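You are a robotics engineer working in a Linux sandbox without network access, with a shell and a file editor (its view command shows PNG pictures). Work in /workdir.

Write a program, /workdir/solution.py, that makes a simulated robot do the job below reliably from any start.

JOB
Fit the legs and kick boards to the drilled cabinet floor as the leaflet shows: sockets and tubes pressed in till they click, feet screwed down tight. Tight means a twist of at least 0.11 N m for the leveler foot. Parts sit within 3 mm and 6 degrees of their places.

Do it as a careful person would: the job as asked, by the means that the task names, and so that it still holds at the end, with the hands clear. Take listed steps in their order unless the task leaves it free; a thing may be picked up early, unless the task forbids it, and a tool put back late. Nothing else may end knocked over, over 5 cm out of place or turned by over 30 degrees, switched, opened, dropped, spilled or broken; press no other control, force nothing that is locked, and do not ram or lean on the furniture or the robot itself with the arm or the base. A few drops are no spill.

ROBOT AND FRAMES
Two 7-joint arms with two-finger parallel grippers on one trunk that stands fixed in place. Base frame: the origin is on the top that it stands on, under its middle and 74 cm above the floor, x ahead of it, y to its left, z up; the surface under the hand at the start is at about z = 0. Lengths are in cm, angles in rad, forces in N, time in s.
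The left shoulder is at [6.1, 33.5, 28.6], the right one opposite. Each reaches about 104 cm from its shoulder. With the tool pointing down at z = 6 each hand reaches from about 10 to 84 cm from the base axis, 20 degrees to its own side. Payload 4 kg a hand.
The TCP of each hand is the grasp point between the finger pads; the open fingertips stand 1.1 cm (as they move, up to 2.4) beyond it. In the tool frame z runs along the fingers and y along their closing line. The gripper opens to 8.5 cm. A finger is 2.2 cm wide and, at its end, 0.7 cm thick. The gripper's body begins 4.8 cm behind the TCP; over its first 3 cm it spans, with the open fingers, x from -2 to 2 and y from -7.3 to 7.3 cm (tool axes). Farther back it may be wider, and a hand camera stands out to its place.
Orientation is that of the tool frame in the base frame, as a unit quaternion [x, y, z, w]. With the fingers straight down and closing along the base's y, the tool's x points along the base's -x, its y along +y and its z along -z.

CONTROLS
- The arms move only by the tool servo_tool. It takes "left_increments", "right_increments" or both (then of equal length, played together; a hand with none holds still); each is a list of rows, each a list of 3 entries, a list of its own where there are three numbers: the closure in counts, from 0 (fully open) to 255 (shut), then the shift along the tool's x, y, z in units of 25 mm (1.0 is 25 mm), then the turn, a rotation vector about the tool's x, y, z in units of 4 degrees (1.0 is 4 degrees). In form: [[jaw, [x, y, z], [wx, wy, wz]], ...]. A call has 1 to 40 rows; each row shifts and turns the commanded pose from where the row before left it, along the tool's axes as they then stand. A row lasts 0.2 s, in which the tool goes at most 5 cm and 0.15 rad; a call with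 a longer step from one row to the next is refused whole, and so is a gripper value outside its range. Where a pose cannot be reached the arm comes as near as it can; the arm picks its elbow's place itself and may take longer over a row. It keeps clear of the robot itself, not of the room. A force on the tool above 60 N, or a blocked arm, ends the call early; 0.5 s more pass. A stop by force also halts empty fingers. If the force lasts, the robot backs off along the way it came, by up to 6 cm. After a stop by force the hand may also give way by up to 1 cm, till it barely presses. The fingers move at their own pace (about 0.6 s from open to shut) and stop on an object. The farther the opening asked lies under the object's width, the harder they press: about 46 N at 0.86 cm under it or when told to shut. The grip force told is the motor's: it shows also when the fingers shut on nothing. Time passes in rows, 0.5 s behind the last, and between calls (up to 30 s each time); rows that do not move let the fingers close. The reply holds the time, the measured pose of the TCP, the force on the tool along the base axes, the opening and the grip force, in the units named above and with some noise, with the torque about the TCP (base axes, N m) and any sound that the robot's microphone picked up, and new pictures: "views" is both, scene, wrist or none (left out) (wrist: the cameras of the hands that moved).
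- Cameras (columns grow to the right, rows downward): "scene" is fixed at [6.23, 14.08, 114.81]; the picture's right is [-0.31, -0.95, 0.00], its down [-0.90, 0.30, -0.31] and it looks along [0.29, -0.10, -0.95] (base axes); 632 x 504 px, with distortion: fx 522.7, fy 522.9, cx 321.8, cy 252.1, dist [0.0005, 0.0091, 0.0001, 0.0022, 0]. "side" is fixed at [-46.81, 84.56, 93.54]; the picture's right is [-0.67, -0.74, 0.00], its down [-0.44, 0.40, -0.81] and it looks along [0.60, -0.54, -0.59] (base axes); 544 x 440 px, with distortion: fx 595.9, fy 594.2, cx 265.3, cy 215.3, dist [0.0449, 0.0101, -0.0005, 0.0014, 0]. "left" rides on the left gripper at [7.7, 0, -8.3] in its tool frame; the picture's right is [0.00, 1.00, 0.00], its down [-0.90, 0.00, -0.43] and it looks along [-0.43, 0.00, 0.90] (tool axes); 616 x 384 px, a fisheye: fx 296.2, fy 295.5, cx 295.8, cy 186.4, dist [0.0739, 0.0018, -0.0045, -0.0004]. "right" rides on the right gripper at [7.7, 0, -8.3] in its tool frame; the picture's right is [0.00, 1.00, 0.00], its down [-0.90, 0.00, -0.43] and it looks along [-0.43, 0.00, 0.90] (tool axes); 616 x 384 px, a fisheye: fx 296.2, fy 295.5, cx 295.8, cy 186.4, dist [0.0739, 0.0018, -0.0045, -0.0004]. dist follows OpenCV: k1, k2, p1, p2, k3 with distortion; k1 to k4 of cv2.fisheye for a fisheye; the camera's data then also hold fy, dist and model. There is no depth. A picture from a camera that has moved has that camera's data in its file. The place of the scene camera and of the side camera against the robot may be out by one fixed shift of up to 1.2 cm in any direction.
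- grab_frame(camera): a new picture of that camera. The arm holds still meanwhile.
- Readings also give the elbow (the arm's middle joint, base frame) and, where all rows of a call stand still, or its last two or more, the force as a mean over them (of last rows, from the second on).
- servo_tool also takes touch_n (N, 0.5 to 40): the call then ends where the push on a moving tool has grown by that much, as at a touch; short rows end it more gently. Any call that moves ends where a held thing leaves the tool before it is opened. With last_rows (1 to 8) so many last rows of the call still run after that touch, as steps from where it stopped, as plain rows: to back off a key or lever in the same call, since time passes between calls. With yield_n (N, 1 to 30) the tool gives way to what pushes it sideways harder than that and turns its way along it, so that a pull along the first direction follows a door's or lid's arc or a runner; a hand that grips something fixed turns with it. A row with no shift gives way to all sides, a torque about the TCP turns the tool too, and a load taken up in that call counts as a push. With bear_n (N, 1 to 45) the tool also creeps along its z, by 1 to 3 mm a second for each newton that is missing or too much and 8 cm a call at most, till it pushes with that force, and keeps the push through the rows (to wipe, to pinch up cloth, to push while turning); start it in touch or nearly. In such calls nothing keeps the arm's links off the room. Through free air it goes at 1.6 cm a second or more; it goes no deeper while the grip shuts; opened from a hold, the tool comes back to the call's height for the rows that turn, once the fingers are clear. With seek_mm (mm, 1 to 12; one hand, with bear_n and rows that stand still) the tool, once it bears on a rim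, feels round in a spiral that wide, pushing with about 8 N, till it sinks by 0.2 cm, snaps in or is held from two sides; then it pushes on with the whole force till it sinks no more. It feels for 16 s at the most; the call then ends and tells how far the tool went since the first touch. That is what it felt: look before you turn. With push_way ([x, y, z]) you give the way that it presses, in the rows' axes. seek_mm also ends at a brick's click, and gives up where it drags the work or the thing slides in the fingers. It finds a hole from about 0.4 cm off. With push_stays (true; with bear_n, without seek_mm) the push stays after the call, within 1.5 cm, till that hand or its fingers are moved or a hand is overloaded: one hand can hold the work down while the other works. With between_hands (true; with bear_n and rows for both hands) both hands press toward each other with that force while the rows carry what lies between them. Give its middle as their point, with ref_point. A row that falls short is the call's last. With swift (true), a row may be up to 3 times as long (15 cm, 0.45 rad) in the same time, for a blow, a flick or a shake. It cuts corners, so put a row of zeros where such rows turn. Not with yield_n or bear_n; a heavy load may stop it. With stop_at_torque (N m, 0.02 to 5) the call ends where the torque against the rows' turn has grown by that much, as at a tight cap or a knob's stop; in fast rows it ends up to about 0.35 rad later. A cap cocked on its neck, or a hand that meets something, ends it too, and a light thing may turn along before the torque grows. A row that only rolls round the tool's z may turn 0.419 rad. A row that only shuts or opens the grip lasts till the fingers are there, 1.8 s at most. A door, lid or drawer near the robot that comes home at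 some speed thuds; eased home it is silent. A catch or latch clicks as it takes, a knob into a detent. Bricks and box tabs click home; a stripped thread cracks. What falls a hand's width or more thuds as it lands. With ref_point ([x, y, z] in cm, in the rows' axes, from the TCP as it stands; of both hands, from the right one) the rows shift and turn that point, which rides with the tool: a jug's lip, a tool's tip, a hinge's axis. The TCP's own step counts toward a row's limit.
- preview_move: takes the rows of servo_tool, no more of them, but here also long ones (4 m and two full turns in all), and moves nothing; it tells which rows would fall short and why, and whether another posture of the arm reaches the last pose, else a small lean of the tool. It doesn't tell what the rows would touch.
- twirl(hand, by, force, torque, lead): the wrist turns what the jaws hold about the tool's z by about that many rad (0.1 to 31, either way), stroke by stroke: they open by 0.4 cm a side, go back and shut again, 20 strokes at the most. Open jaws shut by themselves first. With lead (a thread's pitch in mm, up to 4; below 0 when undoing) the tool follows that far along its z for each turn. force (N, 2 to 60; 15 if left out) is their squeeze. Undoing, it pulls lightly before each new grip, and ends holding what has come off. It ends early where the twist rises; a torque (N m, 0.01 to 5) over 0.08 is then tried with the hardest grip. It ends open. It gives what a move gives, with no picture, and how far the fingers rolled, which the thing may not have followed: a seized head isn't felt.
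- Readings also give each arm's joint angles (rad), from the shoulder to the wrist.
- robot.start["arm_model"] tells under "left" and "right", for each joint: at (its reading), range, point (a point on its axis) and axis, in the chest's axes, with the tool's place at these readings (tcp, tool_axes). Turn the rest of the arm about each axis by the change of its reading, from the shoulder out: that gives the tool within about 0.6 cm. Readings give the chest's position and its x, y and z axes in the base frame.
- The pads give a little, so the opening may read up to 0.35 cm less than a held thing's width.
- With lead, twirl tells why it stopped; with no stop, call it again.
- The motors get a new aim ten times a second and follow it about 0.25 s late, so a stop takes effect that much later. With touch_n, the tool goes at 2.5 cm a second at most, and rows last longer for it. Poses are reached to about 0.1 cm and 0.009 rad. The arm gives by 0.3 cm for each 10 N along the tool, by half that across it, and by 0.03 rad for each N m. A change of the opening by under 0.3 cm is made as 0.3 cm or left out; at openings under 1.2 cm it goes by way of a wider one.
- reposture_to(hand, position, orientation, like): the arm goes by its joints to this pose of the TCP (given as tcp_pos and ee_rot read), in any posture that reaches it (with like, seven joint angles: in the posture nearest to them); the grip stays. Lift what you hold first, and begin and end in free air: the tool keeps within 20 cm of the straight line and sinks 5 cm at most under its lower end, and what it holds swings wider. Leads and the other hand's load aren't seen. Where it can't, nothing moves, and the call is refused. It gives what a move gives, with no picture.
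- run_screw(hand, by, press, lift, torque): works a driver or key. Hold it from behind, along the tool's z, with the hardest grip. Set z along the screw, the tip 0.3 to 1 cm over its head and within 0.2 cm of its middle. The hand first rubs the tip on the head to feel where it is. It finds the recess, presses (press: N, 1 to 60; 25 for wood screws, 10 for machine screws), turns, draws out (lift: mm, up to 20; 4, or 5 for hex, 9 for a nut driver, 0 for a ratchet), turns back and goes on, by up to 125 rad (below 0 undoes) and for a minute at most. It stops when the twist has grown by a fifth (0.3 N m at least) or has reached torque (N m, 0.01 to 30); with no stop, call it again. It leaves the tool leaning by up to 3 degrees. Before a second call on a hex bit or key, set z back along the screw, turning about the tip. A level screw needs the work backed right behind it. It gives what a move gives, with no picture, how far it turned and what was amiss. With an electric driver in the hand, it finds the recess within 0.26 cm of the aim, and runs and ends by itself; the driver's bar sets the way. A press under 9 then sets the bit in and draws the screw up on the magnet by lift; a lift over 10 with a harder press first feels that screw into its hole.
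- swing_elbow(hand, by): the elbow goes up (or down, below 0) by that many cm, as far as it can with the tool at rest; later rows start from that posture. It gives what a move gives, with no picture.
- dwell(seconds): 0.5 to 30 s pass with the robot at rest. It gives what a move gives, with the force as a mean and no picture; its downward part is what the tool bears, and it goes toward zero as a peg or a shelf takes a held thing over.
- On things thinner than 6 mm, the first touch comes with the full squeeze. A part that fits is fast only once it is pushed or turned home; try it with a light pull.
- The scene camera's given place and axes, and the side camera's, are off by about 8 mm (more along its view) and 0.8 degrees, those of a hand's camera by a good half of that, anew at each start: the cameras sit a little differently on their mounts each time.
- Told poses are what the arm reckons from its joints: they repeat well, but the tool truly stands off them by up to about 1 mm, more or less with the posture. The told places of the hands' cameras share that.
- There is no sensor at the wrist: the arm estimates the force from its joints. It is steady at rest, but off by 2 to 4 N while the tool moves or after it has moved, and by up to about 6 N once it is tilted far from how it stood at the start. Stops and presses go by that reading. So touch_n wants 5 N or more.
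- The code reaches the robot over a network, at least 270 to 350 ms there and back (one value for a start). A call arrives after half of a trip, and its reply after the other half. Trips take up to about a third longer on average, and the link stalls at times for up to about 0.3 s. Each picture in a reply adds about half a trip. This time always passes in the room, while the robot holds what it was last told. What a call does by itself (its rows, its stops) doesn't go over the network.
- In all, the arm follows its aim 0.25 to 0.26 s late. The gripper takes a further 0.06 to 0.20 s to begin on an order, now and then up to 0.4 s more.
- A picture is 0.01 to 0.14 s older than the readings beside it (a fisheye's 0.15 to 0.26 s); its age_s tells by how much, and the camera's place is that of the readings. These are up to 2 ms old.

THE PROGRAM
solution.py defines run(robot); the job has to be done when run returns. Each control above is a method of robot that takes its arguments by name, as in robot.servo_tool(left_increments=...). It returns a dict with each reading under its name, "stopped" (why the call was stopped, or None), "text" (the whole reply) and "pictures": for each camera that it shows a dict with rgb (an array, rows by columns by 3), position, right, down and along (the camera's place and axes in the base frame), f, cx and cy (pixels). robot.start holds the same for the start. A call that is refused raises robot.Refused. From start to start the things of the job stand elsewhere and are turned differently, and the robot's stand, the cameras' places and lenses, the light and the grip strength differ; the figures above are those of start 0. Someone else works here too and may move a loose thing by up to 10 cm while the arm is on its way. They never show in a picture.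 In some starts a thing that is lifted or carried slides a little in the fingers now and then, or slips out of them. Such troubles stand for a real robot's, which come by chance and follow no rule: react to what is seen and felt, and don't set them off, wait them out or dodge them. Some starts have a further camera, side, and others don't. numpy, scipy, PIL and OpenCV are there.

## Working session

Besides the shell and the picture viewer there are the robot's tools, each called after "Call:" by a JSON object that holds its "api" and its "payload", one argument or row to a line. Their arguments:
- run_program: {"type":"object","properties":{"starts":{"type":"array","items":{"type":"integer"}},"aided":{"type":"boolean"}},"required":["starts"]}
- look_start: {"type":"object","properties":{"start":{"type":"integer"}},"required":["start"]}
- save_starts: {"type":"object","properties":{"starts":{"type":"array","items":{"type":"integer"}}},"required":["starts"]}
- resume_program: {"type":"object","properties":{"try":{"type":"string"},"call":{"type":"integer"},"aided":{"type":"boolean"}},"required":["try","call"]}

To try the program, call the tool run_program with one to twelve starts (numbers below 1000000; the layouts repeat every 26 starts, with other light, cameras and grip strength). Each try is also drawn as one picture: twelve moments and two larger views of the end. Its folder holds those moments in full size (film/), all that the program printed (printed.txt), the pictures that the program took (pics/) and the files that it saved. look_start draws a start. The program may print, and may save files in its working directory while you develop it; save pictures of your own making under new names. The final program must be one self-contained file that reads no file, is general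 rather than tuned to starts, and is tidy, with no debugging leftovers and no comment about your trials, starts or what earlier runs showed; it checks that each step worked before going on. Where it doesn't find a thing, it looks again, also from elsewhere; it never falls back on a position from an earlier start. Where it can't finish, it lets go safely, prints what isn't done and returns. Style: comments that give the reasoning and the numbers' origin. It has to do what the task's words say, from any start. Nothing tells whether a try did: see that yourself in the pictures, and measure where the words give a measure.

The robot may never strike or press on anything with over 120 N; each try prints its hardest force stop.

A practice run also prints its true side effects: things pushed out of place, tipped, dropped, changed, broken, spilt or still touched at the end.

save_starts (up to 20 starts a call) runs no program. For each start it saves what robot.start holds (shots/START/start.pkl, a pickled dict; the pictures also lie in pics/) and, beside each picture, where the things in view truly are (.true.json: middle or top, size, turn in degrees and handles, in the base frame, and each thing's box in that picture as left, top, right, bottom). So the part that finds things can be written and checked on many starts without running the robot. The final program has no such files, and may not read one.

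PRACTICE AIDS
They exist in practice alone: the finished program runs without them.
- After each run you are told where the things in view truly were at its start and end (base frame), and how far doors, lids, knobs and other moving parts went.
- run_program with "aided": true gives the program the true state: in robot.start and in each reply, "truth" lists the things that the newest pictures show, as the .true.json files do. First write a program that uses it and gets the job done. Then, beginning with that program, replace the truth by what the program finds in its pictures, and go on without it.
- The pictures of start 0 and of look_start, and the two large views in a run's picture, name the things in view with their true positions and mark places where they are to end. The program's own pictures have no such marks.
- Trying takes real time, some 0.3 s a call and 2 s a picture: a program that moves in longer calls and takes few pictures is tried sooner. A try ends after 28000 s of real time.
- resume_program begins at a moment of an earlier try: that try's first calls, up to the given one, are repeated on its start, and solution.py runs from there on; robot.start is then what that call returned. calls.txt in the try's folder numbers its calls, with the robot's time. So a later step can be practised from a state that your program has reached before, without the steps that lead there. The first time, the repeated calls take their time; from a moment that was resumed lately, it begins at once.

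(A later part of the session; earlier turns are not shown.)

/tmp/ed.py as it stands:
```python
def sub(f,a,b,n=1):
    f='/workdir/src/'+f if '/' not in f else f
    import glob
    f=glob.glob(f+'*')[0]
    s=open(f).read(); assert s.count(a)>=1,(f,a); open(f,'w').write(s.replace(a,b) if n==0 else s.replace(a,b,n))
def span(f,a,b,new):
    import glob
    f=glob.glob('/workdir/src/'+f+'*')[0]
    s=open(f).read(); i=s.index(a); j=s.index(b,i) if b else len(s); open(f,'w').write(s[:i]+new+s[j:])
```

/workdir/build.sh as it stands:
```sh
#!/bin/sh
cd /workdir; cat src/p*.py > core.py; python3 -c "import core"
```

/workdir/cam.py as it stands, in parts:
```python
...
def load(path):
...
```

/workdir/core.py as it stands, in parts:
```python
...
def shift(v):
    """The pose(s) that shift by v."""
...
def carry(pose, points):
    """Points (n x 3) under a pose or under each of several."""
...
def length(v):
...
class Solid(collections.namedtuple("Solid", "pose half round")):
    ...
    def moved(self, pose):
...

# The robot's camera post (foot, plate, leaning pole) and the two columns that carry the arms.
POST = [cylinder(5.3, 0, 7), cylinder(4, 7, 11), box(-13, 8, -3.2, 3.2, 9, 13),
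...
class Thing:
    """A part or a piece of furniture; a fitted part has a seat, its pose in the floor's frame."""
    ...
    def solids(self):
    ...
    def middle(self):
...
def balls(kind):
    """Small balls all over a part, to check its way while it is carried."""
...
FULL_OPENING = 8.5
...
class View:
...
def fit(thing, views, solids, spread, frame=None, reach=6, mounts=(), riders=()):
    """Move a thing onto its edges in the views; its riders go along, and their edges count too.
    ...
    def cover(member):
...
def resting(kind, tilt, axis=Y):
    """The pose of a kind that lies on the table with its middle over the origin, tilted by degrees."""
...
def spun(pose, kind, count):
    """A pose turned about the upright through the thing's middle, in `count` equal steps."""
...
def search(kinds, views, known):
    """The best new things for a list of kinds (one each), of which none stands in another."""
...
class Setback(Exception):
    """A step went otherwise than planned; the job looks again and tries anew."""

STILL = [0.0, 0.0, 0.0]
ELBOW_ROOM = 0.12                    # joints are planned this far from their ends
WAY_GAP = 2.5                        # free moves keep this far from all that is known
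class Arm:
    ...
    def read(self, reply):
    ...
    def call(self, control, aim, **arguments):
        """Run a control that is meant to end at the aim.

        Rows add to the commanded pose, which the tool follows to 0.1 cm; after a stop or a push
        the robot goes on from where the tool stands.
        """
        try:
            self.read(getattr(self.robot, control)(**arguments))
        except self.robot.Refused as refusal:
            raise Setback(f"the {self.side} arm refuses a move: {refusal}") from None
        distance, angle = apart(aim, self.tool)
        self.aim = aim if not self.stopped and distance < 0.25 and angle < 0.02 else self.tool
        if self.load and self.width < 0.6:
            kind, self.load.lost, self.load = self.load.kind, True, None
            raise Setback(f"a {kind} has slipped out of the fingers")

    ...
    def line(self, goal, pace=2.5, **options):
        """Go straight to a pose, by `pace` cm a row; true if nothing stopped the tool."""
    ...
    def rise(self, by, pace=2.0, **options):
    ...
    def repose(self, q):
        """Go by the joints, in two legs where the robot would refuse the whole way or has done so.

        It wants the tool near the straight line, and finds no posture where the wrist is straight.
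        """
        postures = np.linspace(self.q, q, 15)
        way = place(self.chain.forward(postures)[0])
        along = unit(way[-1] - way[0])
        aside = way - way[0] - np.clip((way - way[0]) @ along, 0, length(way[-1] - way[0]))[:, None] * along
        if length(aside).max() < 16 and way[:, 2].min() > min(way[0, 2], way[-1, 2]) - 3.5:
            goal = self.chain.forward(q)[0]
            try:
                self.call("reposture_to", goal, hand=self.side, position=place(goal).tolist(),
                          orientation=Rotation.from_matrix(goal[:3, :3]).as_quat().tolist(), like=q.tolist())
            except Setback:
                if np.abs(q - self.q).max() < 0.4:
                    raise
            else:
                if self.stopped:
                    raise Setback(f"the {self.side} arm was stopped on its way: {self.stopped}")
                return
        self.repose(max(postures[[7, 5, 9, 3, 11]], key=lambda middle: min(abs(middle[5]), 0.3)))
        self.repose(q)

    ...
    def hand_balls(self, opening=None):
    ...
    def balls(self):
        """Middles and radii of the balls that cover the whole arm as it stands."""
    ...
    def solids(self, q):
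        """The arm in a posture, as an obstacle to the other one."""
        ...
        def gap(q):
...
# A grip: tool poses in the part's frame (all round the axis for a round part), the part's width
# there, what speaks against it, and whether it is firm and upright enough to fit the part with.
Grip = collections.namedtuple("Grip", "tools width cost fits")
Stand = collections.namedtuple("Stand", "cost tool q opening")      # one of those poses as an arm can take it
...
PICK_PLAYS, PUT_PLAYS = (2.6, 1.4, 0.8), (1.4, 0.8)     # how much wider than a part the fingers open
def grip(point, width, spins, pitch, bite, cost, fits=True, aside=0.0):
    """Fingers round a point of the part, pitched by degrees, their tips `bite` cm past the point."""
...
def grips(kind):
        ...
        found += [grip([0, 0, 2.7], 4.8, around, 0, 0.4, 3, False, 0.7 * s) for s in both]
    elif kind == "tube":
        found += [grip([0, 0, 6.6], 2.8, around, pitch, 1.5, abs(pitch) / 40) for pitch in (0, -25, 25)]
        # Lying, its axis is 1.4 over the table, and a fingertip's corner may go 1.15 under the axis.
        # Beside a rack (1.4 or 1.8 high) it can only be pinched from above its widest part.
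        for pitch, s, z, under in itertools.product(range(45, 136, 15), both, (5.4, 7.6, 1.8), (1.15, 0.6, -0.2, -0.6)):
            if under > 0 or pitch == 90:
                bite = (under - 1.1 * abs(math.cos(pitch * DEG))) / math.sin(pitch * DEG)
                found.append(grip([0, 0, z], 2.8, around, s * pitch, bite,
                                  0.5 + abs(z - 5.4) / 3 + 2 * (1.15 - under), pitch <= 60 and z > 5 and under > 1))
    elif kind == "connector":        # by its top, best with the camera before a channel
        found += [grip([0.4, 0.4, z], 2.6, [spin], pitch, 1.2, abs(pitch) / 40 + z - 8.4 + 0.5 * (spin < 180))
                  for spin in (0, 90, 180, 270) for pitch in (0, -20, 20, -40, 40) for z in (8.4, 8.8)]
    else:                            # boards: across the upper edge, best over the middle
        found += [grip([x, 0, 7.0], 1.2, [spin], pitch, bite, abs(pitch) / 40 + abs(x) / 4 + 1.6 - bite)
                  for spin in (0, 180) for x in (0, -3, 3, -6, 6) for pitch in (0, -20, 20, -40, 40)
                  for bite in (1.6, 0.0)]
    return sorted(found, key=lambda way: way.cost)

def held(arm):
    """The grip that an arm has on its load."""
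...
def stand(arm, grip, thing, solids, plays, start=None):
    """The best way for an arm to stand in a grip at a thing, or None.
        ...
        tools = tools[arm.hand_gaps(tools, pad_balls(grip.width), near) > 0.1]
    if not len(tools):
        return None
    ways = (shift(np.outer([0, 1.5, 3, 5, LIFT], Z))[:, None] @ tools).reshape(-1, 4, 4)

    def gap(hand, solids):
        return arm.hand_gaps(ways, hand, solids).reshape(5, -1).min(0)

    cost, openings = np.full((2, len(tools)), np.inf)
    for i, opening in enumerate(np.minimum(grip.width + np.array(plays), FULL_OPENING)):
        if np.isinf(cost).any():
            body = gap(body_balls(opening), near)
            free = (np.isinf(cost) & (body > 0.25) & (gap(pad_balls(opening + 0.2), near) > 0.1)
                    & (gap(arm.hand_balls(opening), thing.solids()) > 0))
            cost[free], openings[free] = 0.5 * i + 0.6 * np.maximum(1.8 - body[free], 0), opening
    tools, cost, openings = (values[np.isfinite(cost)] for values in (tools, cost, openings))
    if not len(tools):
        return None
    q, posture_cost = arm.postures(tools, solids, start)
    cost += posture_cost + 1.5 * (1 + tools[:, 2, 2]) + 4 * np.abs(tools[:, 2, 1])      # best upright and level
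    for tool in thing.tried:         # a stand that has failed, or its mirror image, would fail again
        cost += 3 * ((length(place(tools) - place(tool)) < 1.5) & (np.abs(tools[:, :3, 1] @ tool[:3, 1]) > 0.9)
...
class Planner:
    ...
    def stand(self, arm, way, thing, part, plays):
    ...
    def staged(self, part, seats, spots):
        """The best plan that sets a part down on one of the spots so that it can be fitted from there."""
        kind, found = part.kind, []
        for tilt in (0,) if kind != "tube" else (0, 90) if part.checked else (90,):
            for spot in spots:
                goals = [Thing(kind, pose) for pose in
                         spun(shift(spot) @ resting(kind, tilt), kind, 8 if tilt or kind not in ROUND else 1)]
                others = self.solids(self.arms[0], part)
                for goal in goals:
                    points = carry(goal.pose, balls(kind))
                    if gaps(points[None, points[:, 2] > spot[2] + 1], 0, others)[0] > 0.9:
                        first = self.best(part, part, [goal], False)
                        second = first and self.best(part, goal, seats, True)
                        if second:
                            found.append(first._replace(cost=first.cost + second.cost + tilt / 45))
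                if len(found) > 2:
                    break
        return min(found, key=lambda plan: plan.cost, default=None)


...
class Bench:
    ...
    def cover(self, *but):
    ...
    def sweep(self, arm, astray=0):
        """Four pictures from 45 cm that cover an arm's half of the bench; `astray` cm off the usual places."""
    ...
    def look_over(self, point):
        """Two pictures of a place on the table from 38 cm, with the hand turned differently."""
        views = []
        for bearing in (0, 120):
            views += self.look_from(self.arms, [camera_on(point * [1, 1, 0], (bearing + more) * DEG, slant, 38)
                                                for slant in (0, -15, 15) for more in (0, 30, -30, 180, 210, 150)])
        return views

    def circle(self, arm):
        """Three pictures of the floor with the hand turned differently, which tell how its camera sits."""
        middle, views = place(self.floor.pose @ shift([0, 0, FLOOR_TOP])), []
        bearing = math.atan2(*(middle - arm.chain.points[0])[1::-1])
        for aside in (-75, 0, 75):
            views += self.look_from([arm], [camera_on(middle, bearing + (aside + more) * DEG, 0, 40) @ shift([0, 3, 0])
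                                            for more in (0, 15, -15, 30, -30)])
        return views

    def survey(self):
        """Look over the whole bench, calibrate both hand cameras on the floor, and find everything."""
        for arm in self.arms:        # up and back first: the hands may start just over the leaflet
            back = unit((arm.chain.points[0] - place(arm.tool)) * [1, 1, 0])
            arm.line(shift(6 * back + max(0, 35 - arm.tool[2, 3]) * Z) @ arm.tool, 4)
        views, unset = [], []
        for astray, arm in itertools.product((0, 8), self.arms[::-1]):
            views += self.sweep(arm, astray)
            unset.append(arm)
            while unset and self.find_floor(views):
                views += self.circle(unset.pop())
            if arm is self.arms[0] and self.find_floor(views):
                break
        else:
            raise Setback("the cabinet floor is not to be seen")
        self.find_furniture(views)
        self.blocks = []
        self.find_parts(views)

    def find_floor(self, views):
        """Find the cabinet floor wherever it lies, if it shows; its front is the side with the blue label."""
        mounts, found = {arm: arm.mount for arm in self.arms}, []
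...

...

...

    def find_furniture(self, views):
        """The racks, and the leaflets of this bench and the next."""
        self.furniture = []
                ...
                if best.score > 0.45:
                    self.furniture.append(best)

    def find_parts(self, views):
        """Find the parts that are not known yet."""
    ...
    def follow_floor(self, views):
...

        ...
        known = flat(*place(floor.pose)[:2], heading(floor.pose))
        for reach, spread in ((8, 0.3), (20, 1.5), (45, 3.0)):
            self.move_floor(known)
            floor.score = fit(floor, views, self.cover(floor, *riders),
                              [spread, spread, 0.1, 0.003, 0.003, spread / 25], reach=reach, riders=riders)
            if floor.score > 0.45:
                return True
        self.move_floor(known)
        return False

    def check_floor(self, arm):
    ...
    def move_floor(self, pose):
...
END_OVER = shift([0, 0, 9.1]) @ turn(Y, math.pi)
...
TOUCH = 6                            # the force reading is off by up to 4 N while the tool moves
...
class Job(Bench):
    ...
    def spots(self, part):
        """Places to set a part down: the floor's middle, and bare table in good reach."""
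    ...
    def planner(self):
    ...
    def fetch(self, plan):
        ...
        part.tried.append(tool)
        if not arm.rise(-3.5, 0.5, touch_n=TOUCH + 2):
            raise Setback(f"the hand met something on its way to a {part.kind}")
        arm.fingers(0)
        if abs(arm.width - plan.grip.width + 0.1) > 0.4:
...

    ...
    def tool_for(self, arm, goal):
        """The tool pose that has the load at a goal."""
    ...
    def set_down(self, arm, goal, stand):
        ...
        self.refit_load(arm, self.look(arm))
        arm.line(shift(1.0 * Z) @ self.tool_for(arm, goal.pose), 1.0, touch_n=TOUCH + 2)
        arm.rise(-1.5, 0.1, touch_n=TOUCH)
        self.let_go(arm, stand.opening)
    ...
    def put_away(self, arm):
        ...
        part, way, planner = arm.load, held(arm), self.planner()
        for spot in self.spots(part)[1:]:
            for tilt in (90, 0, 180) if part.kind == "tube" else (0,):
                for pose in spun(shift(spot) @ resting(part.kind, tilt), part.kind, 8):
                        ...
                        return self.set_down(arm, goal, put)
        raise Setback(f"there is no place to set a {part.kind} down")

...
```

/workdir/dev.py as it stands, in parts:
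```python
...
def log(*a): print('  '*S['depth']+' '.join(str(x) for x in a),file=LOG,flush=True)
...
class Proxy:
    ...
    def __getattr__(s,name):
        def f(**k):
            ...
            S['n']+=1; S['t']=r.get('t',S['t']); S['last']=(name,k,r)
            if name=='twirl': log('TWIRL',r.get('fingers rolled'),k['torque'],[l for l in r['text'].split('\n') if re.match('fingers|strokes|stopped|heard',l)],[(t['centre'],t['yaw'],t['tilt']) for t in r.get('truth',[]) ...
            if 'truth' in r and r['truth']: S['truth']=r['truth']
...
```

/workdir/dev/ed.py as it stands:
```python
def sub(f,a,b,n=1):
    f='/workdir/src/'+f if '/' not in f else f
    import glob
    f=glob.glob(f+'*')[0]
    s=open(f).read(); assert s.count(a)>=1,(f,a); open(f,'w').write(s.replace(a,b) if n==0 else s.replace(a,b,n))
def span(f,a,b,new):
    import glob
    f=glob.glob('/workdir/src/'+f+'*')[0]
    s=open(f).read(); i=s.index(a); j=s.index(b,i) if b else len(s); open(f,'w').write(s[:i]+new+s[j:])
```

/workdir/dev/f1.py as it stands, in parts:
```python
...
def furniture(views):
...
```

View /workdir/v/a.png

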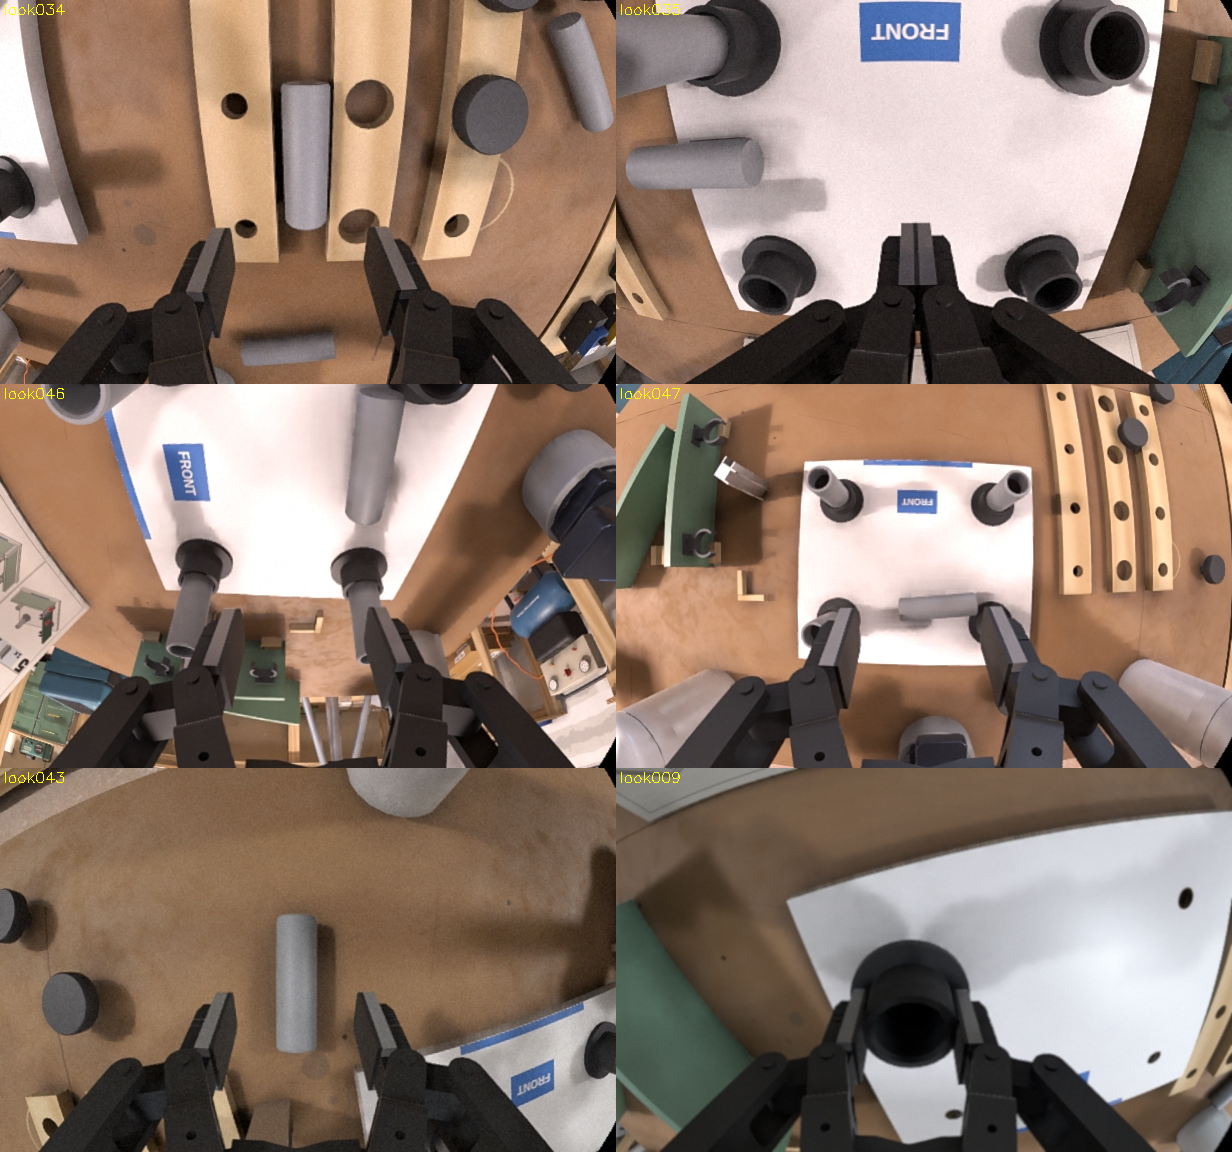

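```bash
cd /workdir && cat > /tmp/e.py <<'EOF'
exec(open('/workdir/dev/ed.py').read())
sub('p4','''STILL = [0.0, 0.0, 0.0]
''','''class Refusal(Setback):
    """The robot has refused a call, and nothing has moved."""


''')
sub('p4','raise Setback(f"the {self.side} arm refuses','raise Refusal(f"the {self.side} arm refuses')
sub('p4','''            except Setback:
                if np.abs''','''            except Refusal:
                if np.abs''')
span('p6','        views, unset = [], []','    def find_floor','''        views = []
        for astray in (0, 8):
            views += self.sweep(self.arms[1], astray) + self.sweep(self.arms[0], astray)
            if self.find_floor(views) and self.find_furniture(views):
                break
        if not self.floor:
            raise Setback("the cabinet floor is not to be seen")
        self.blocks = []
        views += self.circle(self.arms[0]) + self.circle(self.arms[1])
        self.find_floor(views)
        self.find_furniture(views)
        self.find_parts(views)

''')
sub('p6','0, 40) @ shift([0, 3, 0])','0, 32) @ shift([0, 3, 0])')
sub('p6','''"""The racks, and the leaflets of this bench and the next."""''','''"""Find the racks, and the leaflets of this bench and the next; true if both kinds show."""''')
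sub('p6','''                    self.furniture.append(best)
''','''                    self.furniture.append(best)
        return len({thing.kind for thing in self.furniture if thing.pose[1, 3] > BENCH_EDGE}) == 2
''')
sub('p1','''# The robot's camera post''','''BENCH_EDGE = -70                     # the next bench, with things of its own, lies beyond this y

# The robot's camera post''')
sub('p6','''        for reach, spread in ((8, 0.3), (20, 1.5), (45, 3.0)):
            self.move_floor(known)
            floor.score = fit(floor, views, self.cover(floor, *riders),
                              [spread, spread, 0.1, 0.003, 0.003, spread / 25], reach=reach, riders=riders)
            if floor.score > 0.45:
                return True
        self.move_floor(known)
        return False
''','''        found = [(0.45, known)]      # right fits score 0.63 to 0.88, partly right ones up to 0.52
        for reach, spread in ((8, 0.3), (20, 1.5), (45, 3.0)):
            self.move_floor(known)
            found.append((fit(floor, views, self.cover(floor, *riders), [spread, spread, 0.1, 0.003, 0.003, spread / 25],
                              reach=reach, riders=riders), floor.pose))
            if found[-1][0] > 0.62:
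                break
        floor.score, pose = max(found, key=lambda find: find[0])
        self.move_floor(pose)
        return pose is not known
''')
# grips: pinch
sub('p5','''# there, what speaks against it, and whether it is firm and upright enough to fit the part with.
Grip = collections.namedtuple("Grip", "tools width cost fits")''','''# there, what speaks against it, whether it is firm and upright enough to fit the part with, and
# whether it is a mere pinch, for which the fingertips go down till they stand on something.
Grip = collections.namedtuple("Grip", "tools width cost fits pinch", defaults=[False])''')
sub('p5','''                found.append(grip([0, 0, z], 2.8, around, s * pitch, bite,
                                  0.5 + abs(z - 5.4) / 3 + 2 * (1.15 - under), pitch <= 60 and z > 5 and under > 1))
''','''                cost, fits = 0.5 + abs(z - 5.4) / 3 + 2 * (1.15 - under), pitch <= 60 and z > 5 and under > 1
                found.append(grip([0, 0, z], 2.8, around, s * pitch, bite, cost, fits)._replace(pinch=under < 0))
''')
sub('p5','''    cost, openings = np.full((2, len(tools)), np.inf)
    for i, opening in enumerate(np.minimum(grip.width + np.array(plays), FULL_OPENING)):''','''    cost, openings = np.full((2, len(tools)), np.inf)
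    itself = [] if arm.load else thing.solids()
    for i, opening in enumerate(np.minimum(grip.width + np.array(plays[-2:] if grip.pinch else plays), FULL_OPENING)):''')
sub('p5','gap(arm.hand_balls(opening), thing.solids()) > 0','gap(arm.hand_balls(opening), itself) > 0')
sub('p5','''                            found.append(first._replace(cost=first.cost + second.cost + tilt / 45))''','''                            risk = first.grip.pinch * length(goal.middle() - part.middle()) / 8
                            found.append(first._replace(cost=first.cost + second.cost + tilt / 45 + risk))''')
sub('p5','''                if len(found) > 2:
                    break''','''                if len(found) > 2 and not found[0].grip.pinch:
                    break''')
sub('p7','''        if not arm.rise(-3.5, 0.5, touch_n=TOUCH + 2):
            raise Setback(f"the hand met something on its way to a {part.kind}")
''','''        if arm.rise(-3.5, 0.5, touch_n=TOUCH + 2) and plan.grip.pinch:
            arm.rise(-1.0, 0.1, touch_n=TOUCH)
        if arm.tool[2, 3] > tool[2, 3] + 0.3:
            raise Setback(f"the hand met something on its way to a {part.kind}")
''')
sub('p7','''        arm.line(shift(1.0 * Z) @ self.tool_for(arm, goal.pose), 1.0, touch_n=TOUCH + 2)
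''','''        # A tube whose ends have only now become known is laid down as it is held.
        pose = goal.pose if arm.load.pose[:3, 2] @ goal.pose[:3, 2] > 0 else goal.pose @ END_OVER
        arm.line(shift(1.0 * Z) @ self.tool_for(arm, pose), 1.0, touch_n=TOUCH + 2)
''')
span('p7','''        for spot in self.spots(part)[1:]:
            for tilt in (90, 0, 180)''','''        raise Setback(f"there is no place''','''        # For choice it is to rest as it was found; else it is let go as it hangs, just over the table.
        rests = [resting(part.kind, tilt) for tilt in ((90, 0, 180) if part.kind == "tube" else (0,))]
        hand = arm.hand_balls()
        lowest = min((carry(arm.tool, hand[:, :3])[:, 2] - hand[:, 3]).min() - 0.5,
                     carry(part.pose, balls(part.kind))[:, 2].min())
        rests.append(shift(-part.middle() * [1, 1, 0] - lowest * Z) @ part.pose)
        for rest, spot in itertools.product(rests, self.spots(part)[1:]):
            for pose in spun(shift(spot) @ rest, part.kind, 8):
                goal = Thing(part.kind, pose)
                put = planner.stand(arm, way, goal, part, PUT_PLAYS)
                if put:
                    return self.set_down(arm, goal, put)
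''')
EOF
python3 /tmp/e.py && ./build.sh && grep -n "STILL" core.py; python3 - <<'EOF'
import re
s=open('/workdir/dev.py').read()
s=s.replace("""            if name=='twirl':""","""            if re.search('slip|slid|left the|drop|thud',r.get('text','')): log('TEXT',name,[l[:200] for l in r['text'].split('\\n') if re.search('slip|slid|left the|drop|thud',l)])
            if name=='twirl':""")
open('/workdir/dev.py','w').write(s)
EOF
grep "TWIRL" runs/015_start8/log.txt | cut -c1-200 | head -5; grep -c "heard: snap" runs/015_start8/log.txt; sed -n '/checkpoint.*connector/,/checkpoint.*foot/p' runs/015_start8/log.txt | grep -v repos | sed -e 's/  */ /g' | cut -c1-150 | tail -14
```

```text
    TWIRL 14.661 0.1 ['fingers rolled: 14.661', 'strokes: 6'] [([16.9, -2.5, 11.8], 144.0, 0)]
    TWIRL 3.805 0.1 ['fingers rolled: 3.805', 'strokes: 4', 'stopped: the twist at the wrist rose to the torque asked for'] [([16.9, -2.5, 11.6], -80.0, 0)]
    TWIRL 0.035 0.25 ['fingers rolled: 0.035', 'strokes: 2', 'stopped: the twist at the wrist rose to the torque asked for'] [([16.9, -2.4, 11.6], -94.0, 0)]
    TWIRL 15.359 0.1 ['fingers rolled: 15.359', 'strokes: 6'] [([28.6, 7.0, 11.8], -59.0, 0), ([16.9, -2.4, 11.6], -94.0, 0)]
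    TWIRL 3.194 0.1 ['fingers rolled: 3.194', 'strokes: 4', 'stopped: the twist at the wrist rose to the torque asked for'] [([28.5, 7.1, 11.6], 113.0, 0), ([16.9, -2.4, 11.6], -94.0, 0)]
8
 > insert right 
 #311 look 60 right
 floor True floor [28.81 -4.35 0.93] tilt 0.0 sc 0.65 ERR [-0.09 0.05 0.03] ttilt 0 dyaw -0.1 change [-0.07 0.1 0. ] [-0.19 0.03 -0.03]
 load connector [11.81 -2.1 17.34] tilt 0.6 sc 0.51 ERR [-0.19 0.1 -0.06] ttilt 1 dyaw 0.1 change [-0.05 0.08 0.01] [0.3 0.1 0.1]
 target [-13.44 -11.48 1.8 ] short board [22.33 4.72 6.32] tilt 0.1 sc 0.42 ERR [-0.07 0.02 0.02] ttilt 0 dyaw -0.2 long board [ 22.86 -11.32 6.32] ti
 #312 732s R servo2 at [11.97 -2.1 20.83] off [-0.01 0.05 0.07] F [ 3.1 -0.4 -0.3] w 2.56 q 
 #313 735s R servo11 {'touch_n': 6} at [11.97 -2.04 19.35] off [-0.01 -0.01 0.05] F [ 3.5 -0.9 0.4] w 2.56 q 
 #314 739s R servo14 {'touch_n': 8} at [11.92 -2.07 13.77] off [0.04 0.02 0.03] F [1.5 0. 1.8] w 2.56 q 
 #315 741s R servo1 at [11.92 -2.06 13.74] off [0.04 0.01 0.06] F [1.5 0.5 2. ] w 4.03 q 
 #316 742s R servo4 at [11.93 -2.14 20.81] off [ 0.03 0.09 -0.01] F [ 1.9 -1. 0.2] w 4.03 q 
 #317 look 61 right
 floor True floor [28.83 -4.31 0.86] tilt 0.0 sc 0.67 ERR [-0.07 0.09 -0.04] ttilt 0 dyaw -0.1 change [ 0.02 0.04 -0.06] [-0.02 0.01 0.06]
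 over -0.10 connector [11.92 -1.95 6.17] tilt 0.4 sc 0.71 ERR [-0.08 0.05 -0.13] ttilt 0 dyaw 0.6
== checkpoint 317 foot t 742.3 cpu 37
```

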